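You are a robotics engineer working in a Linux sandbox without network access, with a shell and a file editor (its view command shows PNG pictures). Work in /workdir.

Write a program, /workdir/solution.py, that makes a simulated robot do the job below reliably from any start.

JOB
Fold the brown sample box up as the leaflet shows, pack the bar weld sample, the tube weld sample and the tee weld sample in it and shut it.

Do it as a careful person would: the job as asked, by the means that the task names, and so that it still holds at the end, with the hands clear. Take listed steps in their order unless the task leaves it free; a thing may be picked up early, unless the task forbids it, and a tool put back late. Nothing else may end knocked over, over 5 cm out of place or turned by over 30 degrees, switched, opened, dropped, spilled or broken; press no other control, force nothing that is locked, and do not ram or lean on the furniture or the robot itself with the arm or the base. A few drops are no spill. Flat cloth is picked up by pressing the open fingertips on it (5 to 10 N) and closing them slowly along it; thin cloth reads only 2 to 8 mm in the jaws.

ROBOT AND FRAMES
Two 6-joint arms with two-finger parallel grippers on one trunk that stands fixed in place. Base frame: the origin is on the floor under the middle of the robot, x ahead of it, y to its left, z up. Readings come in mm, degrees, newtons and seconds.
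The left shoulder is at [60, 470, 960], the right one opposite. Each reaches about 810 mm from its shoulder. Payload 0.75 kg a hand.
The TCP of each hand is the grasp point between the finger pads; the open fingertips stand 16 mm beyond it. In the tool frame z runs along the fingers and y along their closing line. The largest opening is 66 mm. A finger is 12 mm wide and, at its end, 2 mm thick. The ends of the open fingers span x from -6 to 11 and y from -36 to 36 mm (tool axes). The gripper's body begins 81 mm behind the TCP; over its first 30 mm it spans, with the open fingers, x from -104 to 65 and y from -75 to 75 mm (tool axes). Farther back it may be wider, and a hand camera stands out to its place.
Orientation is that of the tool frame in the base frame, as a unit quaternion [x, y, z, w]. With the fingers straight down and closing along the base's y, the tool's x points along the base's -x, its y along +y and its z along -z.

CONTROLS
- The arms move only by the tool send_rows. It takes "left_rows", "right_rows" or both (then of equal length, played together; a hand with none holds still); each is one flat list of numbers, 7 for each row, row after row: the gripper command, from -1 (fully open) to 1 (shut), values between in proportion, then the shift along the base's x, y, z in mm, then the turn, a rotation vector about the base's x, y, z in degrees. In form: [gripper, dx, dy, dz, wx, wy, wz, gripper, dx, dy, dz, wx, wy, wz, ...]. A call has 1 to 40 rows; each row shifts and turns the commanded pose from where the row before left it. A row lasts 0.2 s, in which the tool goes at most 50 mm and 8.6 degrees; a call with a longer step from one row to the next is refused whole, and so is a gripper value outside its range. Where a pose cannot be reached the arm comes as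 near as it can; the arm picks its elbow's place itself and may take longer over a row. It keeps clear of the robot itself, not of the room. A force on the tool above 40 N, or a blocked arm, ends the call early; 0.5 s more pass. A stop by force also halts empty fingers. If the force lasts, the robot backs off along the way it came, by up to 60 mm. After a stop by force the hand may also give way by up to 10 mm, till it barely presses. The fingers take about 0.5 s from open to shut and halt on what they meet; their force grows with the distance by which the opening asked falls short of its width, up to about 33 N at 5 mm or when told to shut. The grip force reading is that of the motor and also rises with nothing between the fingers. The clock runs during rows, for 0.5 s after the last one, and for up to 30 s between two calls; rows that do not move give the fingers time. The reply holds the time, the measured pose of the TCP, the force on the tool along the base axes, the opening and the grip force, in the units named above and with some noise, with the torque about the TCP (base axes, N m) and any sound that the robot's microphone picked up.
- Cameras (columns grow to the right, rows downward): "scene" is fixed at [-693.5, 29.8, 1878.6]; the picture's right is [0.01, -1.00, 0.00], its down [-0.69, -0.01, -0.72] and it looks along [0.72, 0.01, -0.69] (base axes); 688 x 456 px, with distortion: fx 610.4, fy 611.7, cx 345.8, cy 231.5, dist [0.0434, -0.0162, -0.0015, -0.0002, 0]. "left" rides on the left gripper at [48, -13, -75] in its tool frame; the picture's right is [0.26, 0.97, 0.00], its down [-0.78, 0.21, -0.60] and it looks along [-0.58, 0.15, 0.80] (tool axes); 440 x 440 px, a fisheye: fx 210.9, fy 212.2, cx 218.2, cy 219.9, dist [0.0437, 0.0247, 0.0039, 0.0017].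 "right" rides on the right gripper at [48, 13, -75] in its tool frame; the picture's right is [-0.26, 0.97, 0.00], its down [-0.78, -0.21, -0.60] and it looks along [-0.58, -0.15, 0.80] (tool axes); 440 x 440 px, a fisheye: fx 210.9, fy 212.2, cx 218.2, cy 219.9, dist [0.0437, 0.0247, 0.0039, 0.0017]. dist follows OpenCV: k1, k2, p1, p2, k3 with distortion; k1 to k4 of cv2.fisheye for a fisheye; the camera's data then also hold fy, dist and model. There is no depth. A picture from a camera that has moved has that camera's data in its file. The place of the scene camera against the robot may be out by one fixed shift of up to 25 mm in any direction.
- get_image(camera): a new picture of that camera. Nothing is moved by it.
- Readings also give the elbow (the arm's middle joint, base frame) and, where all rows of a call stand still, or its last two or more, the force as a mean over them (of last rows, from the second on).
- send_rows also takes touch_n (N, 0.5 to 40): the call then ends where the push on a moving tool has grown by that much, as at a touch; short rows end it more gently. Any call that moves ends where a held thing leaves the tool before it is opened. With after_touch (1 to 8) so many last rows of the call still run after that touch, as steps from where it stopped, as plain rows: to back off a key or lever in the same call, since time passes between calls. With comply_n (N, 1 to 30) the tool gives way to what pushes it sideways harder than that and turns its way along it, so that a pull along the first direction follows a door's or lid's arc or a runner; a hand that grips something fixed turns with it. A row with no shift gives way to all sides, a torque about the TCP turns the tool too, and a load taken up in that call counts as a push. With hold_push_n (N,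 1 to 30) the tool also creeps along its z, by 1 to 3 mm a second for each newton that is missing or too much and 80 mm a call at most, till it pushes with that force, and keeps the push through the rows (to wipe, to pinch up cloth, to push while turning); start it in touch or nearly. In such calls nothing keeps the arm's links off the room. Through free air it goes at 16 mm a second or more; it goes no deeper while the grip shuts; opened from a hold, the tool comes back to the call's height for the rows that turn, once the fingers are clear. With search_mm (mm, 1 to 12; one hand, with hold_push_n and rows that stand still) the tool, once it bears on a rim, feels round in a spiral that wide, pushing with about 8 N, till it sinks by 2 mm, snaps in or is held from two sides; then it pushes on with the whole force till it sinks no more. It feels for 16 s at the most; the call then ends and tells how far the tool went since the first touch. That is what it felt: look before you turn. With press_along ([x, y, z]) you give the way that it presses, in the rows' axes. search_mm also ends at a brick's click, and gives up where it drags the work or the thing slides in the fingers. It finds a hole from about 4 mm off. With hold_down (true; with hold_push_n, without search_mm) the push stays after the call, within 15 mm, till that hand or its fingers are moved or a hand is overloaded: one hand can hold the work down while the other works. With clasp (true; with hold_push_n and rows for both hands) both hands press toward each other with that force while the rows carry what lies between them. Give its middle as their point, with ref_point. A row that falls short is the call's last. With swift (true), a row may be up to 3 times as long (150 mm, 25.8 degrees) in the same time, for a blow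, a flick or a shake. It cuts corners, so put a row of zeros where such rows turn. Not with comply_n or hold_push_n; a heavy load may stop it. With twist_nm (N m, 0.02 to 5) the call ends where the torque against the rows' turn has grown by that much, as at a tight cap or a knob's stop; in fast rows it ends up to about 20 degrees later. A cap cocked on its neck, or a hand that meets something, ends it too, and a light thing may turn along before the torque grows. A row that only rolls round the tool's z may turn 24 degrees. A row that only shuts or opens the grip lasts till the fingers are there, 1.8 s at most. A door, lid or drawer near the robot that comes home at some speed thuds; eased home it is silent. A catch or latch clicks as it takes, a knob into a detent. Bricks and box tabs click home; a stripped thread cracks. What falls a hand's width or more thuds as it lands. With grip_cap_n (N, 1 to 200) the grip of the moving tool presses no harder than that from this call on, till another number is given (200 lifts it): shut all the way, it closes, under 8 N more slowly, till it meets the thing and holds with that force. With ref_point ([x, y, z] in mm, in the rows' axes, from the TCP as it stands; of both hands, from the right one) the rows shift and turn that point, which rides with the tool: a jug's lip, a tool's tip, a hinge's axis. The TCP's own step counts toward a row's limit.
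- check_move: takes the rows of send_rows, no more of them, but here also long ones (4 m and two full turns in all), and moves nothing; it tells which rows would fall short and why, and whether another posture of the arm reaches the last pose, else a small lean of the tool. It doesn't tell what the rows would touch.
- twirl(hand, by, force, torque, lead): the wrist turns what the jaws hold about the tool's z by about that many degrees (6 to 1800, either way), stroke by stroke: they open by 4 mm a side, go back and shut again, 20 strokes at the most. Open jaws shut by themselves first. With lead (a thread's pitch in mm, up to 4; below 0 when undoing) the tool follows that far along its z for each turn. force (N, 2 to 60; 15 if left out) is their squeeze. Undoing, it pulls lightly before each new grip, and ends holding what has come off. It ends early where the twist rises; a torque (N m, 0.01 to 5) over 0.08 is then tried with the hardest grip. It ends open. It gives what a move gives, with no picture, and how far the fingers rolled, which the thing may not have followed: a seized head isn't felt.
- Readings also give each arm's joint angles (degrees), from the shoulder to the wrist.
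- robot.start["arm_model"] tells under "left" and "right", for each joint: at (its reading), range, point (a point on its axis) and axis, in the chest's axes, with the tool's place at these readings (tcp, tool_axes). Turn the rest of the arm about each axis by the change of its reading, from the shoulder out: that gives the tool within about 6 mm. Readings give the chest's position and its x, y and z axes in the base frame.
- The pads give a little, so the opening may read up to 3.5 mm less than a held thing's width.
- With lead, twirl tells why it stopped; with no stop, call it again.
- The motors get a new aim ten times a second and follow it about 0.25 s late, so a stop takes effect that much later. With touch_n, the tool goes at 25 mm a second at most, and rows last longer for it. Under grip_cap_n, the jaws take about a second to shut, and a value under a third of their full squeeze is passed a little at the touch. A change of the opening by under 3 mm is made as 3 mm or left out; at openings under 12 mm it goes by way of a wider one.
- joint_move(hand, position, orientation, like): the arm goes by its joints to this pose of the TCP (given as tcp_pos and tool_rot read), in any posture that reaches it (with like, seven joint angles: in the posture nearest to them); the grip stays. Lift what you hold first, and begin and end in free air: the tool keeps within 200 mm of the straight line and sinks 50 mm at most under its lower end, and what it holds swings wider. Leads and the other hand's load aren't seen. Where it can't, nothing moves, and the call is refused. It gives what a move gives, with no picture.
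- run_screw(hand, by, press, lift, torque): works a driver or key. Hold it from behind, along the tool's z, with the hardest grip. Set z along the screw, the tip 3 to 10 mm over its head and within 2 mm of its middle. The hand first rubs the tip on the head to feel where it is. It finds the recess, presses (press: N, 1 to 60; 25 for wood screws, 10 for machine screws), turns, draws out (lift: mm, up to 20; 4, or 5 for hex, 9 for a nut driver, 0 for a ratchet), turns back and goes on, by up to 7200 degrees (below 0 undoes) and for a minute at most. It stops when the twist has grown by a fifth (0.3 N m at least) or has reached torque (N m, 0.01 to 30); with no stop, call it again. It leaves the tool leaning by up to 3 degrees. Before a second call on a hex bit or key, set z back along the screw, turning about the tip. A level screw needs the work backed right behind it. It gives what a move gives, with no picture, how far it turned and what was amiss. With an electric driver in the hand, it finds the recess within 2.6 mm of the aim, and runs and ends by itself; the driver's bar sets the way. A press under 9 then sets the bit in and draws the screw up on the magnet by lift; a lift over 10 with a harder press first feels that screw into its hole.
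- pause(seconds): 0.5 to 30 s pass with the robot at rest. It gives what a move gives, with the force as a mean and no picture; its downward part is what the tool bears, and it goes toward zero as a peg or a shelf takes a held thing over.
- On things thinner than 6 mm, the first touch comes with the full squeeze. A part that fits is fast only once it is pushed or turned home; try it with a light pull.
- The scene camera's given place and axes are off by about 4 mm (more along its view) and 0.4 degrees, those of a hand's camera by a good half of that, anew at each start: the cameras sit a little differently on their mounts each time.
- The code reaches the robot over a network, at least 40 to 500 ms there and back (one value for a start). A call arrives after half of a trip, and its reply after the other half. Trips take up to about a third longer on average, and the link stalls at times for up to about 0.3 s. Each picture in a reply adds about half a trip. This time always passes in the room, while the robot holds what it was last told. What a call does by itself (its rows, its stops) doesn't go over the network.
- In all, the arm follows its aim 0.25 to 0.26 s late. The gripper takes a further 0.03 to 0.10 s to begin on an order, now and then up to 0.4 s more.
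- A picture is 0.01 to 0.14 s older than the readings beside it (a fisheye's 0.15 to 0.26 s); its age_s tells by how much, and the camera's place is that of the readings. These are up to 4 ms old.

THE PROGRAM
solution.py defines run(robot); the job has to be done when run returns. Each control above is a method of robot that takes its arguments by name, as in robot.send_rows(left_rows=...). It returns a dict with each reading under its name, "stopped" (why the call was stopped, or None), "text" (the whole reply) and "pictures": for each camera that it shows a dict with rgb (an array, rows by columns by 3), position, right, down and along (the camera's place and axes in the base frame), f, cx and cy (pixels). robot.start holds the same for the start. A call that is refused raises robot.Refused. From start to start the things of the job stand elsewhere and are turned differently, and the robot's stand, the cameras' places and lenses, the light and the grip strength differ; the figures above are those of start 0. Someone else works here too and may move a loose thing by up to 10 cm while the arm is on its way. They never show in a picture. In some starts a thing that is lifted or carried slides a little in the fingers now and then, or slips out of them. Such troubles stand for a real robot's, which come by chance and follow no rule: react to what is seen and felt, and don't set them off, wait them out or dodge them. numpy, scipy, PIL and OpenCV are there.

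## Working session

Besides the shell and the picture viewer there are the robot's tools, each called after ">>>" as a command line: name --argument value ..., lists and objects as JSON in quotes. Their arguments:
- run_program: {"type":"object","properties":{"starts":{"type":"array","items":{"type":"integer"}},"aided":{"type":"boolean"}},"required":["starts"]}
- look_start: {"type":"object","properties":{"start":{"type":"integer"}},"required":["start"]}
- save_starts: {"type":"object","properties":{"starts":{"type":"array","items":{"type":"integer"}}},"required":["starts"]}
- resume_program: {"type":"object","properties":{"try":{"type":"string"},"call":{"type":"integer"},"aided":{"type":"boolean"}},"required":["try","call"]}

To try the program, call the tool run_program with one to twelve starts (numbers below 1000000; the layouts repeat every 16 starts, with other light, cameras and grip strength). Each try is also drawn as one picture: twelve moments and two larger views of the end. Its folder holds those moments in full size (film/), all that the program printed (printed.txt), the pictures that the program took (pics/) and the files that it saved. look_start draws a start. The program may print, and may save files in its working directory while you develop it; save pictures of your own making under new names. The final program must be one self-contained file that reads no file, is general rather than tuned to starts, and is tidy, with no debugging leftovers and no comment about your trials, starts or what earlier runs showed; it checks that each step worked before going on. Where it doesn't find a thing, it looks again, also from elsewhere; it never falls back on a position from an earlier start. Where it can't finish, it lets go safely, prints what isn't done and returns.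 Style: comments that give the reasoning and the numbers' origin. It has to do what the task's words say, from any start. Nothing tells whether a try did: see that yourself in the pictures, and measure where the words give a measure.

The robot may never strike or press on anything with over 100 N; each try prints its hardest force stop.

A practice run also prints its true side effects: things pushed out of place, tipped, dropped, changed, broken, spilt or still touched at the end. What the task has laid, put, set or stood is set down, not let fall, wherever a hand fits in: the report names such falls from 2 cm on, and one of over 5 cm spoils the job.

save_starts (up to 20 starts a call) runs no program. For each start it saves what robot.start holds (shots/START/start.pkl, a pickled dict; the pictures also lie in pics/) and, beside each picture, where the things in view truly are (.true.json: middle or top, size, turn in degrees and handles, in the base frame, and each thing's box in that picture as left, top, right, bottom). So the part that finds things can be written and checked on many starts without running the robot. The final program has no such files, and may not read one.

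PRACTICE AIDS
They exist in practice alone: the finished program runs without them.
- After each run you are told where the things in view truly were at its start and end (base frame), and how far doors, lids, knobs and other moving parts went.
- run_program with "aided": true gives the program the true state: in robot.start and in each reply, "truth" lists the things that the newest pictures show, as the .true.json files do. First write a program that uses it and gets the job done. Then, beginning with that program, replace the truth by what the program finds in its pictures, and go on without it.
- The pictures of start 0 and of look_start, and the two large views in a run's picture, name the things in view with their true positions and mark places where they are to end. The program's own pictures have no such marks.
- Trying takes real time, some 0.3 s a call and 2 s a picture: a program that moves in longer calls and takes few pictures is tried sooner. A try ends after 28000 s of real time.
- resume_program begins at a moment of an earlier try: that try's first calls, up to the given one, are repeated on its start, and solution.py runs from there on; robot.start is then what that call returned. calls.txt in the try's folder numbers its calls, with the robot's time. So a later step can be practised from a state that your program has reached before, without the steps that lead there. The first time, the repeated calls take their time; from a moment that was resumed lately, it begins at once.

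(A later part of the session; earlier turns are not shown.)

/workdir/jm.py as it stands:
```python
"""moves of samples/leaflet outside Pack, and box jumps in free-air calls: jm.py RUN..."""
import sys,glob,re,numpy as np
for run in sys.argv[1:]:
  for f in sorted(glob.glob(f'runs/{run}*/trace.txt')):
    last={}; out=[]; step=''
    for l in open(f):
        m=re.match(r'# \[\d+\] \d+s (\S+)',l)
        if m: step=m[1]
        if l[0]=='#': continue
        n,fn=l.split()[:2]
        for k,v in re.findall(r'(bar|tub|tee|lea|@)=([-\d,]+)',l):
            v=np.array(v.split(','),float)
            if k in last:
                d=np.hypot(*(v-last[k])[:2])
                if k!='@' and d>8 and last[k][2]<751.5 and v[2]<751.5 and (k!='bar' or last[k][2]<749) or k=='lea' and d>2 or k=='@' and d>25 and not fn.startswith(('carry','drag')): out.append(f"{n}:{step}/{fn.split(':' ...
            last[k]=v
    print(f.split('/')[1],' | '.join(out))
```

>>> run_program --starts '[32,33,35,36,41,42,43,44,45,46,47,38]' --aided true

```text
start 32: the program ran to its end; ended at 1263 s after 673 calls; force stops 1, the hardest at 40 N; side effects: wj sample tee on the floor; picture: runs/064_start32/film.png
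truly, at the start (base frame, mm): brown sample box middle [283.0, 299.0, 741.0], turned -118.0 degrees; bar weld sample middle [558.0, 15.0, 748.0], turned 141.0 degrees; brown sample box inside top [284.0, 298.0, 743.0], turned -118.0 degrees; tube weld sample middle [570.0, -138.0, 750.0], turned -153.0 degrees; tee weld sample middle [372.0, 21.0, 750.0], turned -37.0 degrees; brown sample box back wall middle [376.0, 250.0, 741.0], turned to -0.0 degrees (shut 90.0, open 0.0); brown sample box lid middle [465.0, 202.0, 741.0], turned to 0.0 degrees (shut 90.0, open 0.0); brown sample box left back ear middle [430.0, 352.0, 741.0], turned to 0.0 degrees (shut 90.0, open 0.0); brown sample box right back ear middle [322.0, 148.0, 741.0], turned to 0.0 degrees (shut 90.0, open 0.0); brown sample box left lid wing middle [517.0, 294.0, 741.0], turned to 0.0 degrees (shut 90.0, open 0.0); brown sample box right lid wing middle [418.0, 108.0, 741.0], turned to 0.0 degrees (shut 90.0, open 0.0); brown sample box left side middle [337.0, 401.0, 741.0], turned to 0.0 degrees (shut 90.0, open 0.0); brown sample box right side middle [229.0, 197.0, 741.0], turned to 0.0 degrees (shut 90.0, open 0.0); leaflet middle [623.0, 422.0, 873.0], turned -36.0 degrees; brown sample box lid flap middle [550.0, 157.0, 741.0], turned to 0.0 degrees (shut 90.0, open 0.0); brown sample box front wall middle [189.0, 349.0, 741.0], turned to -0.0 degrees (shut 90.0, open 0.0)
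truly, at the end (base frame, mm): brown sample box middle [417.0, 36.0, 741.0], turned -34.0 degrees; bar weld sample middle [417.0, 34.0, 751.0], turned 56.0 degrees; brown sample box inside top [418.0, 37.0, 743.0], turned -34.0 degrees; tube weld sample middle [374.0, 57.0, 753.0], turned -124.0 degrees; tee weld sample middle [573.0, 449.0, 8.0], turned -178.0 degrees; brown sample box left lid wing middle [447.0, 237.0, 822.0], turned to 87.1 degrees (shut 90.0, open 0.0); leaflet middle [626.0, 426.0, 873.0], turned -35.0 degrees; brown sample box lid flap middle [559.0, 246.0, 861.0], turned to 65.6 degrees (shut 90.0, open 0.0)
truly, parts that move: brown sample box back wall turns from 90 (shut) to 0 (open) degrees: -0 at the start, -2.4 to 76.7 on the way, 30.6 at the end; brown sample box lid turns from 90 (shut) to 0 (open) degrees: 0 at the start, -0.9 to 1.9 on the way, -0.9 at the end; brown sample box left back ear turns from 90 (shut) to 0 (open) degrees: 0 at the start, -24.9 to 147.6 on the way, 84.9 at the end; brown sample box right back ear turns from 90 (shut) to 0 (open) degrees: 0 at the start, -28.7 to 148.3 on the way, 85 at the end; brown sample box left lid wing turns from 90 (shut) to 0 (open) degrees: 0 at the start, 0 to 153.3 on the way, 87.1 at the end; brown sample box right lid wing turns from 90 (shut) to 0 (open) degrees: 0 at the start, 0 to 154.9 on the way, 87.2 at the end; brown sample box left side turns from 90 (shut) to 0 (open) degrees: 0 at the start, 0 to 147 on the way, 89.9 at the end; brown sample box right side turns from 90 (shut) to 0 (open) degrees: 0 at the start, 0 to 148.5 on the way, 89.1 at the end
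To fold up the right side: stopped in row 2 (left hand): the force on the tool passed its limit at 40 N (the readings are from after the stop); the commanded pose is now the measured one; looking again.
To fold up the right side: the jaws did not get the right side; looking again.
To turn in the left back ear: the sample is not where it was seen; looking again.
Stopped: a sample is not to be found. Not done: pack the three weld samples; shut the lid.

start 33: the program ran to its end; ended at 1116 s after 582 calls; force stops 0; side effects: none; picture: runs/064_start33/film.png
truly, at the start (base frame, mm): brown sample box middle [388.0, 59.0, 741.0], turned 1.0 degrees; bar weld sample middle [589.0, -182.0, 748.0], turned -49.0 degrees; brown sample box inside top [388.0, 60.0, 743.0], turned 1.0 degrees; tube weld sample middle [497.0, -300.0, 750.0], turned -108.0 degrees; tee weld sample middle [334.0, -276.0, 750.0], turned -48.0 degrees; brown sample box left side middle [272.0, 57.0, 741.0], turned to 0.0 degrees (shut 90.0, open 0.0); brown sample box front wall middle [390.0, -47.0, 741.0], turned to -0.0 degrees (shut 90.0, open 0.0); brown sample box back wall middle [386.0, 164.0, 741.0], turned to -0.0 degrees (shut 90.0, open 0.0); brown sample box left front ear middle [274.0, -51.0, 741.0], turned to -0.0 degrees (shut 90.0, open 0.0); brown sample box wall top middle [390.0, -74.0, 741.0], turned to -0.0 degrees (shut 90.0, open 0.0); brown sample box left back ear middle [271.0, 162.0, 741.0], turned to 0.0 degrees (shut 90.0, open 0.0); brown sample box right side middle [504.0, 61.0, 741.0], turned to 0.0 degrees (shut 90.0, open 0.0); brown sample box inner wall middle [391.0, -101.0, 741.0], turned to 0.0 degrees (shut 90.0, open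 0.0); brown sample box right front ear middle [505.0, -47.0, 741.0], turned to -0.0 degrees (shut 90.0, open 0.0); brown sample box right back ear middle [502.0, 166.0, 741.0], turned to 0.0 degrees (shut 90.0, open 0.0); brown sample box lid middle [385.0, 265.0, 741.0], turned to 0.0 degrees (shut 90.0, open 0.0)
truly, at the end (base frame, mm): brown sample box inside top [340.0, 60.0, 743.0], turned -22.0 degrees
truly, parts that move: brown sample box left side turns from 90 (shut) to 0 (open) degrees: 0 at the start, 0 to 146.8 on the way, 89.6 at the end; brown sample box front wall turns from 90 (shut) to 0 (open) degrees: -0 at the start, -3 to 90.6 on the way, 89.4 at the end; brown sample box back wall turns from 90 (shut) to 0 (open) degrees: -0 at the start, -1.5 to 90.6 on the way, 87.4 at the end; brown sample box left front ear turns from 90 (shut) to 0 (open) degrees: -0 at the start, -24.3 to 147.8 on the way, 89.6 at the end; brown sample box wall top turns from 90 (shut) to 0 (open) degrees: -0 at the start, -0.4 to 90.6 on the way, 88.4 at the end; brown sample box left back ear turns from 90 (shut) to 0 (open) degrees: 0 at the start, -24.6 to 147.8 on the way, 89.4 at the end; brown sample box right side turns from 90 (shut) to 0 (open) degrees: 0 at the start, 0 to 147 on the way, 89.6 at the end; brown sample box inner wall turns from 90 (shut) to 0 (open) degrees: 0 at the start, 0 to 137.3 on the way, 90.7 at the end
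To pack the three weld samples: the sample is not where it was seen; looking again.
To pack the three weld samples: the sample is not where it was seen; looking again.
The box is folded, packed and shut.

start 35: the program ran to its end; ended at 1127 s after 569 calls; force stops 3, the hardest at 40 N; side effects: none; picture: runs/064_start35/film.png
truly, at the start (base frame, mm): brown sample box middle [321.0, 294.0, 741.0], turned 45.0 degrees; bar weld sample middle [582.0, 143.0, 748.0], turned 106.0 degrees; brown sample box inside top [320.0, 296.0, 743.0], turned 45.0 degrees; tube weld sample middle [545.0, 249.0, 750.0], turned 34.0 degrees; tee weld sample middle [452.0, -155.0, 750.0], turned -48.0 degrees; brown sample box left front ear middle [315.0, 137.0, 741.0], turned to -0.0 degrees (shut 90.0, open 0.0); leaflet middle [606.0, 467.0, 873.0], turned -55.0 degrees; brown sample box inner wall middle [434.0, 181.0, 741.0], turned to 0.0 degrees (shut 90.0, open 0.0); brown sample box wall top middle [415.0, 200.0, 741.0], turned to -0.0 degrees (shut 90.0, open 0.0); brown sample box right side middle [403.0, 376.0, 741.0], turned to 0.0 degrees (shut 90.0, open 0.0); brown sample box front wall middle [396.0, 219.0, 741.0], turned to -0.0 degrees (shut 90.0, open 0.0); brown sample box right front ear middle [479.0, 300.0, 741.0], turned to -0.0 degrees (shut 90.0, open 0.0); brown sample box right back ear middle [329.0, 450.0, 741.0], turned to 0.0 degrees (shut 90.0, open 0.0); brown sample box left side middle [239.0, 213.0, 741.0], turned to 0.0 degrees (shut 90.0, open 0.0); brown sample box back wall middle [247.0, 369.0, 741.0], turned to -0.0 degrees (shut 90.0, open 0.0); brown sample box right lid wing middle [248.0, 517.0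, 741.0], turned to 0.0 degrees (shut 90.0, open 0.0)
truly, at the end (base frame, mm): brown sample box middle [365.0, 115.0, 741.0], turned -6.0 degrees; brown sample box inside top [365.0, 116.0, 743.0], turned -6.0 degrees; leaflet middle [606.0, 467.0, 873.0], turned -55.0 degrees
truly, parts that move: brown sample box left front ear turns from 90 (shut) to 0 (open) degrees: -0 at the start, -20.7 to 146.7 on the way, 89.6 at the end; brown sample box inner wall turns from 90 (shut) to 0 (open) degrees: 0 at the start, 0 to 141.5 on the way, 89.2 at the end; brown sample box wall top turns from 90 (shut) to 0 (open) degrees: -0 at the start, -0.4 to 92 on the way, 90 at the end; brown sample box right side turns from 90 (shut) to 0 (open) degrees: 0 at the start, 0 to 146 on the way, 89.6 at the end; brown sample box front wall turns from 90 (shut) to 0 (open) degrees: -0 at the start, -2.8 to 90.6 on the way, 89.4 at the end; brown sample box right front ear turns from 90 (shut) to 0 (open) degrees: -0 at the start, -21.8 to 146.5 on the way, 89.6 at the end; brown sample box right back ear turns from 90 (shut) to 0 (open) degrees: 0 at the start, -22.2 to 147.5 on the way, 89.4 at the end; brown sample box left side turns from 90 (shut) to 0 (open) degrees: 0 at the start, 0 to 145.7 on the way, 89.6 at the end
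To fold up the right side: stopped in row 3 (left hand): the force on the tool passed its limit at 40 N (the readings are from after the stop); the commanded pose is now the measured one; looking again.
To fold up the right side: stopped in row 3 (left hand): the force on the tool passed its limit at 40 N (the readings are from after the stop); the commanded pose is now the measured one; looking again.
To fold up the right side: stopped in row 7 (left hand): the force on the tool passed its limit at 40 N (the readings are from after the stop); the commanded pose is now the measured one; looking again.
The box is folded, packed and shut.

start 36: the program ran to its end; ended at 1125 s after 530 calls; force stops 0; side effects: none; picture: runs/064_start36/film.png
truly, at the start (base frame, mm): brown sample box middle [380.0, 249.0, 741.0], turned 71.0 degrees; bar weld sample middle [409.0, -130.0, 748.0], turned 116.0 degrees; brown sample box inside top [378.0, 250.0, 743.0], turned 71.0 degrees; tube weld sample middle [552.0, -6.0, 750.0], turned -60.0 degrees; tee weld sample middle [602.0, -158.0, 750.0], turned -4.0 degrees; brown sample box left side middle [343.0, 140.0, 741.0], turned to 0.0 degrees (shut 90.0, open 0.0); brown sample box back wall middle [280.0, 284.0, 741.0], turned to -0.0 degrees (shut 90.0, open 0.0); brown sample box front wall middle [480.0, 215.0, 741.0], turned to -0.0 degrees (shut 90.0, open 0.0); brown sample box left back ear middle [243.0, 174.0, 741.0], turned to 0.0 degrees (shut 90.0, open 0.0); brown sample box left front ear middle [444.0, 105.0, 741.0], turned to -0.0 degrees (shut 90.0, open 0.0); brown sample box wall top middle [506.0, 206.0, 741.0], turned to -0.0 degrees (shut 90.0, open 0.0); brown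 sample box right side middle [417.0, 359.0, 741.0], turned to 0.0 degrees (shut 90.0, open 0.0); brown sample box inner wall middle [531.0, 198.0, 741.0], turned to 0.0 degrees (shut 90.0, open 0.0); brown sample box right back ear middle [318.0, 393.0, 741.0], turned to 0.0 degrees (shut 90.0, open 0.0); brown sample box right front ear middle [519.0, 324.0, 741.0], turned to -0.0 degrees (shut 90.0, open 0.0); brown sample box lid middle [185.0, 316.0, 741.0], turned to 0.0 degrees (shut 90.0, open 0.0)
truly, at the end (base frame, mm): brown sample box inside top [367.0, 83.0, 743.0], turned -19.0 degrees
truly, parts that move: brown sample box left side turns from 90 (shut) to 0 (open) degrees: 0 at the start, 0 to 147 on the way, 89.6 at the end; brown sample box back wall turns from 90 (shut) to 0 (open) degrees: -0 at the start, -1.3 to 90.5 on the way, 87.3 at the end; brown sample box front wall turns from 90 (shut) to 0 (open) degrees: -0 at the start, -1.1 to 90.6 on the way, 89.4 at the end; brown sample box left back ear turns from 90 (shut) to 0 (open) degrees: 0 at the start, -24.9 to 147.8 on the way, 89.4 at the end; brown sample box left front ear turns from 90 (shut) to 0 (open) degrees: -0 at the start, -24.6 to 148.1 on the way, 89.6 at the end; brown sample box wall top turns from 90 (shut) to 0 (open) degrees: -0 at the start, -0.5 to 87.5 on the way, 85.3 at the end; brown sample box right side turns from 90 (shut) to 0 (open) degrees: 0 at the start, 0 to 147.3 on the way, 89.6 at the end; brown sample box inner wall turns from 90 (shut) to 0 (open) degrees: 0 at the start, 0 to 148.4 on the way, 93.8 at the end
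The box is folded, packed and shut.

start 41: the program ran to its end; ended at 1167 s after 568 calls; force stops 0; side effects: none; picture: runs/064_start41/film.png
truly, at the start (base frame, mm): brown sample box middle [430.0, 42.0, 741.0], turned 2.0 degrees; bar weld sample middle [401.0, -226.0, 748.0], turned -79.0 degrees; brown sample box inside top [430.0, 43.0, 743.0], turned 2.0 degrees; tube weld sample middle [325.0, -355.0, 750.0], turned 122.0 degrees; tee weld sample middle [524.0, -385.0, 750.0], turned 137.0 degrees; brown sample box left side middle [314.0, 37.0, 741.0], turned to 0.0 degrees (shut 90.0, open 0.0); brown sample box left front ear middle [318.0, -70.0, 741.0], turned to -0.0 degrees (shut 90.0, open 0.0); brown sample box front wall middle [434.0, -64.0, 741.0], turned to -0.0 degrees (shut 90.0, open 0.0); brown sample box wall top middle [435.0, -92.0, 741.0], turned to -0.0 degrees (shut 90.0, open 0.0); brown sample box inner wall middle [436.0, -118.0, 741.0], turned to 0.0 degrees (shut 90.0, open 0.0); brown sample box left back ear middle [311.0, 142.0, 741.0], turned to 0.0 degrees (shut 90.0, open 0.0); brown sample box back wall middle [426.0, 147.0, 741.0], turned to -0.0 degrees (shut 90.0, open 0.0); brown sample box right side middle [545.0, 46.0, 741.0], turned to 0.0 degrees (shut 90.0, open 0.0); brown sample box right front ear middle [549.0, -62.0, 741.0], turned to -0.0 degrees (shut 90.0, open 0.0); brown sample box right back ear middle [541.0, 151.0, 741.0], turned to 0.0 degrees (shut 90.0, open 0.0); brown sample box left lid wing middle [317.0, 247.0, 741.0], turned to 0.0 degrees (shut 90.0, open 0.0)
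truly, at the end (base frame, mm): brown sample box inside top [360.0, 114.0, 743.0], turned -20.0 degrees
truly, parts that move: brown sample box left side turns from 90 (shut) to 0 (open) degrees: 0 at the start, 0 to 148.4 on the way, 90.2 at the end; brown sample box left front ear turns from 90 (shut) to 0 (open) degrees: -0 at the start, -27.8 to 147.9 on the way, 89.6 at the end; brown sample box front wall turns from 90 (shut) to 0 (open) degrees: -0 at the start, -0.9 to 90.7 on the way, 89.4 at the end; brown sample box wall top turns from 90 (shut) to 0 (open) degrees: -0 at the start, -0.4 to 93.6 on the way, 92 at the end; brown sample box inner wall turns from 90 (shut) to 0 (open) degrees: 0 at the start, 0 to 151.3 on the way, 87.2 at the end; brown sample box left back ear turns from 90 (shut) to 0 (open) degrees: 0 at the start, -28 to 148.3 on the way, 89.4 at the end; brown sample box back wall turns from 90 (shut) to 0 (open) degrees: -0 at the start, -2.3 to 90.5 on the way, 87.4 at the end; brown sample box right side turns from 90 (shut) to 0 (open) degrees: 0 at the start, 0 to 144.9 on the way, 90.2 at the end
The box is folded, packed and shut.

start 42: the program ran to its end; ended at 1168 s after 591 calls; force stops 0; side effects: none; picture: runs/064_start42/film.png
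truly, at the start (base frame, mm): brown sample box middle [433.0, 253.0, 741.0], turned 26.0 degrees; bar weld sample middle [548.0, 21.0, 748.0], turned -129.0 degrees; brown sample box inside top [432.0, 254.0, 743.0], turned 26.0 degrees; tube weld sample middle [452.0, -31.0, 750.0], turned -51.0 degrees; tee weld sample middle [618.0, 71.0, 750.0], turned 143.0 degrees; brown sample box left side middle [330.0, 201.0, 741.0], turned to -0.0 degrees (shut 90.0, open 0.0); brown sample box left back ear middle [283.0, 296.0, 741.0], turned to 0.0 degrees (shut 90.0, open 0.0); brown sample box left front ear middle [377.0, 105.0, 741.0], turned to -0.0 degrees (shut 90.0, open 0.0); brown sample box back wall middle [386.0, 348.0, 741.0], turned to -0.0 degrees (shut 90.0, open 0.0); brown sample box front wall middle [480.0, 158.0, 741.0], turned to -0.0 degrees (shut 90.0, open 0.0); brown sample box left lid wing middle [246.0, 394.0, 741.0], turned to 0.0 degrees (shut 90.0, open 0.0); brown sample box wall top middle [492.0, 133.0, 741.0], turned to -0.0 degrees (shut 90.0, open 0.0); brown sample box lid middle [342.0, 438.0, 741.0], turned to 0.0 degrees (shut 90.0, open 0.0); brown sample box right side middle [537.0, 304.0, 741.0], turned to -0.0 degrees (shut 90.0, open 0.0); brown sample box inner wall middle [504.0, 109.0, 741.0], turned to -0.0 degrees (shut 90.0, open 0.0); brown sample box right back ear middle [490.0, 398.0, 742.0], turned to 0.0 degrees (shut 90.0, open 0.0)
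truly, at the end (base frame, mm): brown sample box middle [384.0, 115.0, 741.0], turned 3.0 degrees; brown sample box inside top [384.0, 117.0, 743.0], turned 3.0 degrees
truly, parts that move: brown sample box left side turns from 90 (shut) to 0 (open) degrees: -0 at the start, -0 to 145.4 on the way, 89.5 at the end; brown sample box left back ear turns from 90 (shut) to 0 (open) degrees: 0 at the start, -20.5 to 147.9 on the way, 89.4 at the end; brown sample box left front ear turns from 90 (shut) to 0 (open) degrees: -0 at the start, -20.2 to 147.8 on the way, 89.6 at the end; brown sample box back wall turns from 90 (shut) to 0 (open) degrees: -0 at the start, -1.9 to 87.4 on the way, 87.4 at the end; brown sample box front wall turns from 90 (shut) to 0 (open) degrees: -0 at the start, -1.6 to 90.6 on the way, 89.4 at the end; brown sample box left lid wing turns from 90 (shut) to 0 (open) degrees: 0 at the start, 0 to 152 on the way, 87.8 at the end; brown sample box wall top turns from 90 (shut) to 0 (open) degrees: -0 at the start, -0.4 to 87.8 on the way, 86.6 at the end; brown sample box lid turns from 90 (shut) to 0 (open) degrees: 0 at the start, -0.4 to 92.9 on the way, 92.9 at the end
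The box is folded, packed and shut.

start 43: the program ran to its end; ended at 1274 s after 580 calls; force stops 0; side effects: none; picture: runs/064_start43/film.png
truly, at the start (base frame, mm): brown sample box middle [302.0, 171.0, 741.0], turned 51.0 degrees; bar weld sample middle [596.0, -97.0, 748.0], turned 4.0 degrees; brown sample box inside top [300.0, 172.0, 743.0], turned 51.0 degrees; tube weld sample middle [395.0, -86.0, 750.0], turned -46.0 degrees; tee weld sample middle [481.0, -150.0, 750.0], turned -67.0 degrees; brown sample box front wall middle [385.0, 105.0, 741.0], turned to -0.0 degrees (shut 90.0, open 0.0); brown sample box wall top middle [406.0, 88.0, 741.0], turned to -0.0 degrees (shut 90.0, open 0.0); brown sample box left front ear middle [314.0, 14.0, 741.0], turned to -0.0 degrees (shut 90.0, open 0.0); brown sample box inner wall middle [427.0, 71.0, 741.0], turned to 0.0 degrees (shut 90.0, open 0.0); brown sample box left side middle [230.0, 81.0, 741.0], turned to 0.0 degrees (shut 90.0, open 0.0); brown sample box right front ear middle [458.0, 195.0, 741.0], turned to -0.0 degrees (shut 90.0, open 0.0); brown sample box right side middle [374.0, 262.0, 741.0], turned to 0.0 degrees (shut 90.0, open 0.0); brown sample box back wall middle [219.0, 237.0, 741.0], turned to -0.0 degrees (shut 90.0, open 0.0); brown sample box left back ear middle [148.0, 146.0, 741.0], turned to 0.0 degrees (shut 90.0, open 0.0); brown sample box right back ear middle [291.0, 327.0, 741.0], turned to 0.0 degrees (shut 90.0, open 0.0); brown sample box lid middle [140.0, 300.0, 741.0], turned to 0.0 degrees (shut 90.0, open 0.0)
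truly, at the end (base frame, mm): brown sample box middle [371.0, 81.0, 741.0], turned -17.0 degrees; brown sample box inside top [372.0, 82.0, 743.0], turned -17.0 degrees; leaflet middle [638.0, 388.0, 873.0], turned -49.0 degrees
truly, parts that move: brown sample box front wall turns from 90 (shut) to 0 (open) degrees: -0 at the start, -3.5 to 90.7 on the way, 89.4 at the end; brown sample box wall top turns from 90 (shut) to 0 (open) degrees: -0 at the start, -0.5 to 88.2 on the way, 86.6 at the end; brown sample box left front ear turns from 90 (shut) to 0 (open) degrees: -0 at the start, -14 to 148.3 on the way, 89.6 at the end; brown sample box inner wall turns from 90 (shut) to 0 (open) degrees: 0 at the start, 0 to 152.8 on the way, 92.5 at the end; brown sample box left side turns from 90 (shut) to 0 (open) degrees: 0 at the start, 0 to 142.8 on the way, 89.6 at the end; brown sample box right front ear turns from 90 (shut) to 0 (open) degrees: -0 at the start, -21.5 to 147.4 on the way, 89.6 at the end; brown sample box right side turns from 90 (shut) to 0 (open) degrees: 0 at the start, 0 to 146 on the way, 89.6 at the end; brown sample box back wall turns from 90 (shut) to 0 (open) degrees: -0 at the start, -1.8 to 88.8 on the way, 87.4 at the end
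To pack the three weld samples: the box is not where it was seen; looking again.
The box is folded, packed and shut.

start 44: the program ran to its end; ended at 1202 s after 595 calls; force stops 0; side effects: none; picture: runs/064_start44/film.png
truly, at the start (base frame, mm): brown sample box middle [466.0, 16.0, 741.0], turned 3.0 degrees; bar weld sample middle [317.0, -193.0, 748.0], turned -50.0 degrees; brown sample box inside top [466.0, 18.0, 743.0], turned 3.0 degrees; tube weld sample middle [539.0, -382.0, 750.0], turned 159.0 degrees; tee weld sample middle [305.0, -298.0, 750.0], turned 79.0 degrees; brown sample box left side middle [350.0, 10.0, 741.0], turned to 0.0 degrees (shut 90.0, open 0.0); brown sample box left back ear middle [345.0, 115.0, 741.0], turned to 0.0 degrees (shut 90.0, open 0.0); brown sample box back wall middle [460.0, 122.0, 741.0], turned to -0.0 degrees (shut 90.0, open 0.0); brown sample box left lid wing middle [349.0, 220.0, 741.0], turned to 0.0 degrees (shut 90.0, open 0.0); brown sample box left front ear middle [356.0, -97.0, 741.0], turned to -0.0 degrees (shut 90.0, open 0.0); brown sample box lid middle [455.0, 222.0, 741.0], turned to 0.0 degrees (shut 90.0, open 0.0); brown sample box front wall middle [471.0, -89.0, 741.0], turned to -0.0 degrees (shut 90.0, open 0.0); brown sample box wall top middle [473.0, -117.0, 741.0], turned to -0.0 degrees (shut 90.0, open 0.0); brown sample box right side middle [581.0, 22.0, 741.0], turned to 0.0 degrees (shut 90.0, open 0.0); brown sample box right back ear middle [576.0, 127.0, 741.0], turned to 0.0 degrees (shut 90.0, open 0.0); brown sample box inner wall middle [474.0, -144.0, 741.0], turned to 0.0 degrees (shut 90.0, open 0.0)
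truly, at the end (base frame, mm): brown sample box inside top [377.0, 75.0, 743.0], turned -19.0 degrees
truly, parts that move: brown sample box left side turns from 90 (shut) to 0 (open) degrees: 0 at the start, 0 to 146.3 on the way, 89.6 at the end; brown sample box left back ear turns from 90 (shut) to 0 (open) degrees: 0 at the start, -23.1 to 148 on the way, 89.4 at the end; brown sample box back wall turns from 90 (shut) to 0 (open) degrees: -0 at the start, -1.3 to 89.3 on the way, 87.4 at the end; brown sample box left lid wing turns from 90 (shut) to 0 (open) degrees: 0 at the start, 0 to 155.8 on the way, 87.8 at the end; brown sample box left front ear turns from 90 (shut) to 0 (open) degrees: -0 at the start, -22.8 to 147.9 on the way, 89.6 at the end; brown sample box lid turns from 90 (shut) to 0 (open) degrees: 0 at the start, -0.6 to 92.9 on the way, 92.9 at the end; brown sample box front wall turns from 90 (shut) to 0 (open) degrees: -0 at the start, -1.7 to 90.6 on the way, 89.4 at the end; brown sample box wall top turns from 90 (shut) to 0 (open) degrees: -0 at the start, -0.5 to 89.9 on the way, 87.6 at the end
The box is folded, packed and shut.

start 45: the program ran to its end; ended at 1156 s after 563 calls; force stops 0; side effects: none; picture: runs/064_start45/film.png
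truly, at the start (base frame, mm): brown sample box middle [397.0, -6.0, 741.0], turned -5.0 degrees; bar weld sample middle [304.0, -328.0, 748.0], turned 88.0 degrees; brown sample box inside top [397.0, -4.0, 743.0], turned -5.0 degrees; tube weld sample middle [341.0, -233.0, 750.0], turned 131.0 degrees; tee weld sample middle [527.0, -316.0, 750.0], turned -174.0 degrees; brown sample box inner wall middle [384.0, -166.0, 741.0], turned to 0.0 degrees (shut 90.0, open 0.0); brown sample box left side middle [282.0, 4.0, 741.0], turned to 0.0 degrees (shut 90.0, open 0.0); brown sample box wall top middle [386.0, -139.0, 741.0], turned to -0.0 degrees (shut 90.0, open 0.0); brown sample box left back ear middle [291.0, 108.0, 741.0], turned to 0.0 degrees (shut 90.0, open 0.0); brown sample box left front ear middle [273.0, -103.0, 741.0], turned to -0.0 degrees (shut 90.0, open 0.0); brown sample box front wall middle [388.0, -112.0, 741.0], turned to -0.0 degrees (shut 90.0, open 0.0); brown sample box right front ear middle [503.0, -123.0, 741.0], turned to -0.0 degrees (shut 90.0, open 0.0); brown sample box back wall middle [406.0, 99.0, 741.0], turned to -0.0 degrees (shut 90.0, open 0.0); brown sample box left lid wing middle [310.0, 211.0, 741.0], turned to 0.0 degrees (shut 90.0, open 0.0); brown sample box right side middle [512.0, -16.0, 741.0], turned to 0.0 degrees (shut 90.0, open 0.0); brown sample box lid middle [414.0, 199.0, 741.0], turned to 0.0 degrees (shut 90.0, open 0.0)
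truly, at the end (base frame, mm): brown sample box inside top [385.0, 94.0, 743.0], turned -21.0 degrees
truly, parts that move: brown sample box inner wall turns from 90 (shut) to 0 (open) degrees: 0 at the start, 0 to 155.2 on the way, 91.9 at the end; brown sample box left side turns from 90 (shut) to 0 (open) degrees: 0 at the start, 0 to 146.4 on the way, 89.6 at the end; brown sample box wall top turns from 90 (shut) to 0 (open) degrees: -0 at the start, -1 to 89.6 on the way, 87.2 at the end; brown sample box left back ear turns from 90 (shut) to 0 (open) degrees: 0 at the start, -23.3 to 148.4 on the way, 89.4 at the end; brown sample box left front ear turns from 90 (shut) to 0 (open) degrees: -0 at the start, -23 to 148.3 on the way, 89.6 at the end; brown sample box front wall turns from 90 (shut) to 0 (open) degrees: -0 at the start, -1.7 to 90.6 on the way, 89.4 at the end; brown sample box right front ear turns from 90 (shut) to 0 (open) degrees: -0 at the start, -18.3 to 147.4 on the way, 89.6 at the end; brown sample box back wall turns from 90 (shut) to 0 (open) degrees: -0 at the start, -2.3 to 88.7 on the way, 88 at the end
The box is folded, packed and shut.

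start 46: the program ran to its end; ended at 1106 s after 551 calls; force stops 3, the hardest at 51 N; side effects: none; picture: runs/064_start46/film.png
truly, at the start (base frame, mm): brown sample box middle [424.0, 208.0, 741.0], turned 27.0 degrees; bar weld sample middle [385.0, -89.0, 748.0], turned 5.0 degrees; brown sample box inside top [423.0, 209.0, 743.0], turned 27.0 degrees; tube weld sample middle [510.0, -32.0, 750.0], turned 75.0 degrees; tee weld sample middle [646.0, 136.0, 750.0], turned 55.0 degrees; brown sample box left front ear middle [370.0, 59.0, 741.0], turned to -0.0 degrees (shut 90.0, open 0.0); brown sample box back wall middle [375.0, 302.0, 741.0], turned to -0.0 degrees (shut 90.0, open 0.0); brown sample box lid middle [329.0, 391.0, 741.0], turned to 0.0 degrees (shut 90.0, open 0.0); brown sample box inner wall middle [497.0, 65.0, 741.0], turned to 0.0 degrees (shut 90.0, open 0.0); brown sample box wall top middle [485.0, 89.0, 741.0], turned to -0.0 degrees (shut 90.0, open 0.0); brown sample box right back ear middle [478.0, 354.0, 741.0], turned to 0.0 degrees (shut 90.0, open 0.0); brown sample box left side middle [321.0, 154.0, 741.0], turned to 0.0 degrees (shut 90.0, open 0.0); brown sample box front wall middle [472.0, 114.0, 741.0], turned to -0.0 degrees (shut 90.0, open 0.0); brown sample box right lid wing middle [421.0, 442.0, 741.0], turned to 0.0 degrees (shut 90.0, open 0.0); brown sample box left back ear middle [273.0, 248.0, 741.0], turned to 0.0 degrees (shut 90.0, open 0.0); brown sample box left lid wing middle [234.0, 345.0, 741.0], turned to 0.0 degrees (shut 90.0, open 0.0)
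truly, at the end (base frame, mm): brown sample box inside top [309.0, 128.0, 743.0], turned 21.0 degrees; brown sample box back wall middle [280.0, 204.0, 766.0], turned to 87.4 degrees (shut 90.0, open 0.0)
truly, parts that move: brown sample box left front ear turns from 90 (shut) to 0 (open) degrees: -0 at the start, -19.8 to 148.2 on the way, 89.6 at the end; brown sample box back wall turns from 90 (shut) to 0 (open) degrees: -0 at the start, -1.9 to 90.6 on the way, 87.4 at the end; brown sample box lid turns from 90 (shut) to 0 (open) degrees: 0 at the start, -0.8 to 94.2 on the way, 94.2 at the end; brown sample box inner wall turns from 90 (shut) to 0 (open) degrees: 0 at the start, 0 to 145.5 on the way, 101.5 at the end; brown sample box wall top turns from 90 (shut) to 0 (open) degrees: -0 at the start, -0.4 to 84.5 on the way, 77.5 at the end; brown sample box right back ear turns from 90 (shut) to 0 (open) degrees: 0 at the start, -18.2 to 147.7 on the way, 89.4 at the end; brown sample box left side turns from 90 (shut) to 0 (open) degrees: 0 at the start, 0 to 145.1 on the way, 89.6 at the end; brown sample box front wall turns from 90 (shut) to 0 (open) degrees: -0 at the start, -2.5 to 90.6 on the way, 89.6 at the end
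To shut the lid: stopped in row 2 (left hand): the force on the tool passed its limit at 51 N (the readings are from after the stop); the commanded pose is now the measured one; looking again.
To shut the lid: stopped in row 2 (left hand): the force on the tool passed its limit at 44 N (the readings are from after the stop); the commanded pose is now the measured one; looking again.
To shut the lid: stopped in row 2 (left hand): the force on the tool passed its limit at 41 N (the readings are from after the stop); the commanded pose is now the measured one; looking again.
Stopped: it did not work in 4 tries. Not done: shut the lid.

start 47: the program ran to its end; ended at 1168 s after 537 calls; force stops 0; side effects: none; picture: runs/064_start47/film.png
truly, at the start (base frame, mm): brown sample box middle [436.0, 19.0, 741.0], turned 22.0 degrees; bar weld sample middle [364.0, -335.0, 748.0], turned -7.0 degrees; brown sample box inside top [436.0, 21.0, 743.0], turned 22.0 degrees; tube weld sample middle [495.0, -231.0, 750.0], turned -89.0 degrees; tee weld sample middle [558.0, -277.0, 750.0], turned -66.0 degrees; brown sample box left back ear middle [290.0, 74.0, 741.0], turned to 0.0 degrees (shut 90.0, open 0.0); brown sample box left side middle [329.0, -24.0, 741.0], turned to 0.0 degrees (shut 90.0, open 0.0); brown sample box left lid wing middle [261.0, 174.0, 741.0], turned to 0.0 degrees (shut 90.0, open 0.0); brown sample box back wall middle [397.0, 117.0, 741.0], turned to -0.0 degrees (shut 90.0, open 0.0); brown sample box left front ear middle [369.0, -123.0, 741.0], turned to -0.0 degrees (shut 90.0, open 0.0); brown sample box lid middle [360.0, 211.0, 741.0], turned to 0.0 degrees (shut 90.0, open 0.0); brown sample box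 inner wall middle [496.0, -129.0, 741.0], turned to 0.0 degrees (shut 90.0, open 0.0); brown sample box wall top middle [486.0, -104.0, 741.0], turned to -0.0 degrees (shut 90.0, open 0.0); brown sample box front wall middle [476.0, -79.0, 741.0], turned to -0.0 degrees (shut 90.0, open 0.0); brown sample box right back ear middle [505.0, 160.0, 741.0], turned to 0.0 degrees (shut 90.0, open 0.0); brown sample box lid flap middle [324.0, 300.0, 741.0], turned to 0.0 degrees (shut 90.0, open 0.0)
truly, at the end (base frame, mm): brown sample box inside top [375.0, 78.0, 743.0], turned -13.0 degrees
truly, parts that move: brown sample box left back ear turns from 90 (shut) to 0 (open) degrees: 0 at the start, -20.8 to 147.9 on the way, 89.4 at the end; brown sample box left side turns from 90 (shut) to 0 (open) degrees: 0 at the start, 0 to 145.6 on the way, 89.5 at the end; brown sample box left lid wing turns from 90 (shut) to 0 (open) degrees: 0 at the start, 0 to 155.4 on the way, 87.8 at the end; brown sample box back wall turns from 90 (shut) to 0 (open) degrees: -0 at the start, -2.2 to 89.9 on the way, 87.3 at the end; brown sample box left front ear turns from 90 (shut) to 0 (open) degrees: -0 at the start, -20.5 to 148.4 on the way, 89.6 at the end; brown sample box lid turns from 90 (shut) to 0 (open) degrees: 0 at the start, -0.9 to 92.1 on the way, 92.1 at the end; brown sample box inner wall turns from 90 (shut) to 0 (open) degrees: 0 at the start, 0 to 146.3 on the way, 94.5 at the end; brown sample box wall top turns from 90 (shut) to 0 (open) degrees: -0 at the start, -0.7 to 85.8 on the way, 84.6 at the end
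To roll the inner wall over and latch it: the right arm fell short; looking again.
While backing off: the right arm fell short.
The box is folded, packed and shut.

start 38: the program ran to its end; ended at 1173 s after 546 calls; force stops 0; side effects: none; picture: runs/064_start38/film.png
truly, at the start (base frame, mm): brown sample box middle [352.0, 190.0, 741.0], turned 49.0 degrees; bar weld sample middle [613.0, -79.0, 748.0], turned -22.0 degrees; brown sample box inside top [350.0, 191.0, 743.0], turned 49.0 degrees; tube weld sample middle [525.0, -29.0, 750.0], turned 65.0 degrees; tee weld sample middle [419.0, -110.0, 750.0], turned -42.0 degrees; brown sample box left front ear middle [356.0, 32.0, 741.0], turned to -0.0 degrees (shut 90.0, open 0.0); brown sample box left side middle [275.0, 103.0, 741.0], turned to 0.0 degrees (shut 90.0, open 0.0); brown sample box inner wall middle [472.0, 85.0, 741.0], turned to 0.0 degrees (shut 90.0, open 0.0); brown sample box wall top middle [452.0, 102.0, 741.0], turned to -0.0 degrees (shut 90.0, open 0.0); brown sample box front wall middle [431.0, 120.0, 741.0], turned to -0.0 degrees (shut 90.0, open 0.0); brown sample box back wall middle [272.0, 260.0, 741.0], turned to -0.0 degrees (shut 90.0, open 0.0); brown sample box right side middle [428.0, 277.0, 741.0], turned to 0.0 degrees (shut 90.0, open 0.0); brown sample box right back ear middle [349.0, 346.0, 741.0], turned to 0.0 degrees (shut 90.0, open 0.0); brown sample box right front ear middle [509.0, 206.0, 741.0], turned to -0.0 degrees (shut 90.0, open 0.0); brown sample box left back ear middle [196.0, 173.0, 741.0], turned to 0.0 degrees (shut 90.0, open 0.0); brown sample box lid middle [197.0, 326.0, 741.0], turned to 0.0 degrees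 (shut 90.0, open 0.0)
truly, at the end (base frame, mm): brown sample box middle [370.0, 75.0, 741.0], turned -15.0 degrees; brown sample box inside top [370.0, 77.0, 743.0], turned -15.0 degrees
truly, parts that move: brown sample box left front ear turns from 90 (shut) to 0 (open) degrees: -0 at the start, -18.1 to 146.6 on the way, 89.6 at the end; brown sample box left side turns from 90 (shut) to 0 (open) degrees: 0 at the start, 0 to 144.4 on the way, 89.6 at the end; brown sample box inner wall turns from 90 (shut) to 0 (open) degrees: 0 at the start, 0 to 143.1 on the way, 98.1 at the end; brown sample box wall top turns from 90 (shut) to 0 (open) degrees: -0 at the start, -0.5 to 82.6 on the way, 80.9 at the end; brown sample box front wall turns from 90 (shut) to 0 (open) degrees: -0 at the start, -2.3 to 90.6 on the way, 89.5 at the end; brown sample box back wall turns from 90 (shut) to 0 (open) degrees: -0 at the start, -2.4 to 87.4 on the way, 87.4 at the end; brown sample box right side turns from 90 (shut) to 0 (open) degrees: 0 at the start, 0 to 144.3 on the way, 89.6 at the end; brown sample box right back ear turns from 90 (shut) to 0 (open) degrees: 0 at the start, -18.2 to 147.2 on the way, 89.4 at the end
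The box is folded, packed and shut.
```

```bash
cd /workdir && cp sol.py old/sol_064.py; ./s 064_start32; ./s 064_start46; ./s 064_start35 | cut -c1-500; tail -qn1 runs/064*/out.txt | cut -c1-170; python3 jm.py 064_start32 2>&1 | head -20
```

```text
== 064_start32
survey 39 @283,299,-118 e-3,-3,1 rs=0(+0) h741.8 [39]rs m >0 >6 [63]rs >18 [78]rs m !84 stopped in row 2 (left hand):  at 40 N  >18 [89]rs !100 the jaws did not get the right side. >26 [105]rs >57 [119]rs >86 [134]ls m >1 >24 [159]ls m m >24 >85 [201]lbe m !207 the sample is not where it was seen. >-9 [211]lbe m thud, thud >-9 >85 [238]rbe >86 [256]lfe >86 [275]rfe m >-11 >85 [303]iw >24 [320]iw m >24 >83 [346]fw >24 [362]Latch m >fw=24 wt=1 iw=90 click, click >fw=89 wt=89 iw=90 [411]lw m >0 >24 [442]lw >87 [456]rw m >0 >2 [478]rw >27 [493]rw >87 [508]flap >26 [523]flap >66 [537]BendBack m >bw=-0 >bw=31 [561]Pack > [583]Pack > [606]Pack > > [628]Pack > > [650]Pack > !670 Stopped: a sample is not to be found.  end 673 1263s cpu42 bw=31 lid=-1 lbe=85 rbe=85 lw=87 rw=87 ls=90 rs=89 flap=66 fw=89 rfe=90 lfe=90 wt=88 iw=91
== 064_start46
survey 39 @424,208,27 e2,-0,0 rs=0(-0) h743.0 [39]rs >24 [52]rs m >24 >84 [76]ls m >1 >25 [100]ls >85 [113]lbe >85 [133]rbe >85 [152]lfe m >-6 >86 [184]rfe >85 [202]iw >16(+9) [216]iw m >16 >82(+5) [240]fw >21 [255]Latch m >iw=85(+5) wt=7(-8) fw=21 click, click >iw=95 wt=84 fw=89 [304]lw m >0 >8 [328]lw >32 [341]lw >88 [355]rw >25 [370]rw >88 [383]flap m >0 >25 [407]flap >66 [419]BendBack >bw=33 [430]Pack > [453]Pack > [471]Pack > [484]Pack > [503]Shut >bw=88 lid=94(-14) >bw=88 lid=94(-14) [523]Shut m !527 stopped in row 2 (left hand):  at 51 N  >bw=87(+12) lid=94(-15) flap=86(-12) [532]Shut m !536 stopped in row 2 (left hand):  at 44 N  >bw=87 lid=94(-9) flap=86(-15) [541]Shut m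 !545 stopped in row 2 (left hand):  at 41 N  >bw=87 lid=94(-9) !550 Stopped: it did not work in 4 tries.  end 551 1106s cpu39 lfe=90 bw=87 lid=94 iw=102 wt=78 rbe=89 ls=90 fw=90 rw=88 lbe=89 lw=88 rs=90 flap=86 rfe=90
== 064_start35
survey 39 @321,294,45 e-4,5,0 rs=0(-0) h738.8 [39]rs >22 [52]rs m !57 stopped in row 3 (left hand):  at 40 N  >22 [62]rs m !67 stopped in row 3 (left hand):  at 40 N  >22 [72]rs m !78 stopped in row 7 (left hand):  at 40 N  >22 [83]rs >85 [96]ls m >0 >24 [120]ls >85 [135]lbe >85 [155]rbe >85 [174]lfe >85 [192]rfe m >-7 >85 [220]iw >13 [236]iw >34(+5) [250]iw m >34(+5) >80(+8) [274]fw >21 [291]Latch m >iw=82(+6) wt=8(-8) fw=21 click, click >iw=88(+6) wt=91(-5) fw=89 [339]lw m >0 >25 [366]lw >86 [
end 673 1263s cpu42 bw=31 lid=-1 lbe=85 rbe=85 lw=87 rw=87 ls=90 rs=89 flap=66 fw=89 rfe=90 lfe=90 wt=88 iw=91
end 582 1116s cpu40 ls=90 fw=89 bw=87 lfe=90 wt=88 lbe=89 rs=90 iw=91 rfe=90 rbe=89 lid=93 lw=88 rw=88 flap=87
end 569 1127s cpu33 lfe=90 iw=89 wt=90 rs=90 fw=89 rfe=90 rbe=89 ls=90 bw=87 rw=88 lid=92 lbe=89 flap=87 lw=88
end 530 1125s cpu32 ls=90 bw=87 fw=89 lbe=89 lfe=90 wt=85 rs=90 iw=94 rbe=89 rfe=90 lid=93 lw=88 rw=88 flap=87
end 546 1172s cpu33 lfe=90 ls=90 iw=98 wt=81 fw=90 bw=87 rs=90 rbe=89 rfe=90 lbe=89 lid=94 rw=88 lw=88 flap=86
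end 568 1167s cpu43 ls=90 lfe=90 fw=89 wt=92 iw=87 lbe=89 bw=87 rs=90 rfe=90 rbe=89 lw=88 lid=94 rw=88 flap=86
end 591 1168s cpu36 ls=90 lbe=89 lfe=90 bw=87 fw=89 lw=88 wt=87 lid=93 rs=90 iw=92 rbe=89 rfe=90 rw=88 flap=87
end 580 1274s cpu33 fw=89 wt=87 lfe=90 iw=92 ls=90 rfe=90 rs=90 bw=87 lbe=89 rbe=89 lid=93 rw=88 lw=88 flap=87
end 595 1202s cpu49 ls=90 lbe=89 bw=87 lw=88 lfe=90 lid=93 fw=89 wt=88 rs=90 rbe=89 iw=92 flap=87 rw=88 rfe=90
end 563 1156s cpu45 iw=92 ls=90 wt=87 lbe=89 lfe=90 fw=89 rfe=90 bw=88 lw=88 rs=90 lid=94 rbe=90 rw=88 flap=85
end 551 1106s cpu39 lfe=90 bw=87 lid=94 iw=102 wt=78 rbe=89 ls=90 fw=90 rw=88 lbe=89 lw=88 rs=90 flap=86 rfe=90
end 537 1168s cpu38 lbe=89 ls=90 lw=88 bw=87 lfe=90 lid=92 iw=94 wt=85 fw=89 rbe=89 flap=87 rs=90 rw=88 rfe=90
064_start32 46:rs#1/take_along @52 | 95:rs#4/overbend @39 | 104:rs#4/travel lea2 | 133:rs#6/travel lea3 | 140:ls#1/take_along @43 | 183:ls#2/take_along @104 | 206:lbe#1/travel tee57 | 217:lbe#2/take_along @61 | 217:lbe#2/take_along tee77 | 218:lbe#2/let_go tee567 | 281:rfe#1/take_along @92 | 325:iw#2/take_along @75 | 419:lw#1/take_along @179 | 461:rw#1/take_along @88 | 555:BendBack#1/act @71 | 557:BendBack#1/act @63
```

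```bash
cd /workdir && ./o 064_start32 trace | awk '$1>=76 && $1<=101 || $1>=200 && $1<=219 || /^# (  move|  look 2[01])/ && NR>200 && NR<290' | cut -c1-190; echo; ./o 064_start35 trace | awk '$1>=53 && $1<=58 || $1>=65 && $1<=67 || $1>=75 && $1<=78' | cut -c1-190;  ./o 064_start35 | grep move | head -3
```

```text
76 pinch:1658 l e-0,-3,-3 F1,-3,-6 g65.7 @=332,284,-121
77 travel:2203 l e-1,-2,-0 F1,-1,-7 g65.7 
78 view_of:2263 pic21 
79 travel:2203 l e-1,1,3 F2,3,4 g65.7 
80 confirm:2296 pic22 
81 come:1309 l e-1,2,3 F1,2,4 g65.7 
82 trim:356 l e-1,-0,-1 F-2,-1,4 g65.7 
83 drag:1377 l e-1,-1,0 F-2,-3,19 g65.4 
84 take_along:1326 l e6,-8,0 F-0,7,-0 g65.5 stopped in row 2 (left hand): the force on the tool passed its limit at 40 N (th @=338,282,-121
85 withdraw:2226 l e0,0,-0 F1,1,0 g65.2 
86 withdraw:2227 l e0,1,1 F0,-3,-5 g65.7 @=338,281,-121
87 regain_command:257 
88 travel:2203 l e-2,2,-2 F-6,5,-2 g65.7 
89 view_of:2263 pic23 
90 travel:2203 l e0,1,-1 F2,3,4 g25.6 
91 confirm:2296 pic24 
92 come:1309 l e1,0,0 F2,2,3 g25.6 
93 overbend:1715 l e-1,0,1 F1,0,9 g11.1 
94 overbend:1716 l e6,1,-1 F9,9,-6 g4.1 rs=46 rfe=-6 @=338,285,-120
95 overbend:1719 l e-1,-5,-9 F-1,5,-1 g0.0 stopped in row 20 (left hand): the held thing left the tool; the commanded pose  rs=26 rfe=-2 @=355,320,-121
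96 overbend:1719 r e0,-1,0 F-2,2,-1 g65.9 
97 overbend:1719 l e-4,-2,-5 F2,-7,4 g0.0 
98 overbend:1721 l e-3,-4,-5 F2,-7,5 g0.0 
99 overbend:1722 
100 overbend:1723 l e-1,3,4 F-4,-10,3 g0.0 
101 withdraw:2226 l e-1,3,4 F1,-0,-1 g18.1 
#   move l 349,277,-111 > 364,172,-96
200 travel:2203 l e-2,1,-2 F-8,-12,-5 g65.9 
201 view_of:2263 pic39 
#   look 201 @359,167,-96 e-6,-0,0 ls=85(+1)
#   move l 359,173,-96 > 359,233,-163
202 travel:2203 l e-5,-0,-4 F-15,-12,-4 g65.9 
203 inspect:1400 pic40 
204 travel:2203 l e-2,0,-0 F-0,7,4 g65.9 
205 regain_command:257 
206 travel:2203 r e-3,-3,-0 F13,-9,2 g54.0 tee=316,10,750,-33
207 take_up:1444 pic41 
208 withdraw:2226 r e-2,-4,-0 F6,-3,-0 g65.9 
209 withdraw:2227 r e2,3,-3 F0,-0,-5 g65.9 
210 travel:2203 r e-1,0,-0 F-16,8,1 g65.9 
211 view_of:2263 pic42 
#   look 211 @359,167,-96 e-4,-1,1 lbe=-9(+2)
#   move l 358,171,-95 > 358,231,-163
212 travel:2203 r e0,4,1 F-1,7,4 g65.9 
213 travel:2203 l e-1,-3,-1 F-5,-8,2 g26.0 
214 confirm:2296 pic43 
215 come:1309 l e0,0,0 F-0,2,2 g26.0 
216 grip:1333 l e1,0,-0 F-1,1,5 g1.8 
217 take_along:1326 l e-3,1,0 F4,13,-4 g1.8 ls=87 @=360,228,-162 tee=242,-11,389,-153
218 let_go:1343 l e-2,-3,-0 F-10,10,-5 g19.7 heard: thud, thud ls=85 @=360,228,-163 tee=573,449,8,-178
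219 let_go:1344 l e-1,-1,-1 F2,-1,-6 g19.7 

53 travel:2203 l e0,-1,2 F0,-0,4 g65.9 
54 confirm:2296 pic18 
55 come:1309 l e0,-0,-0 F0,1,5 g65.9 
56 drag:1377 l e0,0,0 F2,-2,18 g65.3 
57 take_along:1326 l e77,112,0 F-1,-7,-1 g65.6 stopped in row 3 (left hand): the force on the tool passed its limit at 40 N (th @=319,275,46
58 withdraw:2226 l e2,1,0 F-1,2,-4 g65.9 @=320,276,46
65 come:1309 l e-1,-0,0 F1,-1,3 g65.9 
66 drag:1377 l e-1,1,0 F1,-2,23 g65.3 
67 take_along:1326 l e70,110,0 F-0,-7,0 g65.6 stopped in row 3 (left hand): the force on the tool passed its limit at 40 N (th @=321,269,46
75 come:1309 l e-1,-1,1 F-1,-2,4 g65.9 
76 trim:356 l e0,1,-1 F-1,-2,1 g65.9 
77 drag:1377 l e0,2,0 F-1,-2,21 g65.9 
78 take_along:1326 l e19,53,0 F-1,-8,0 g65.9 stopped in row 7 (left hand): the force on the tool passed its limit at 40 N (th @=311,199,43
  move l 311,290,46 > 341,140,46
  move l 314,277,46 > 344,142,46
  move l 315,269,46 > 330,149,46
```

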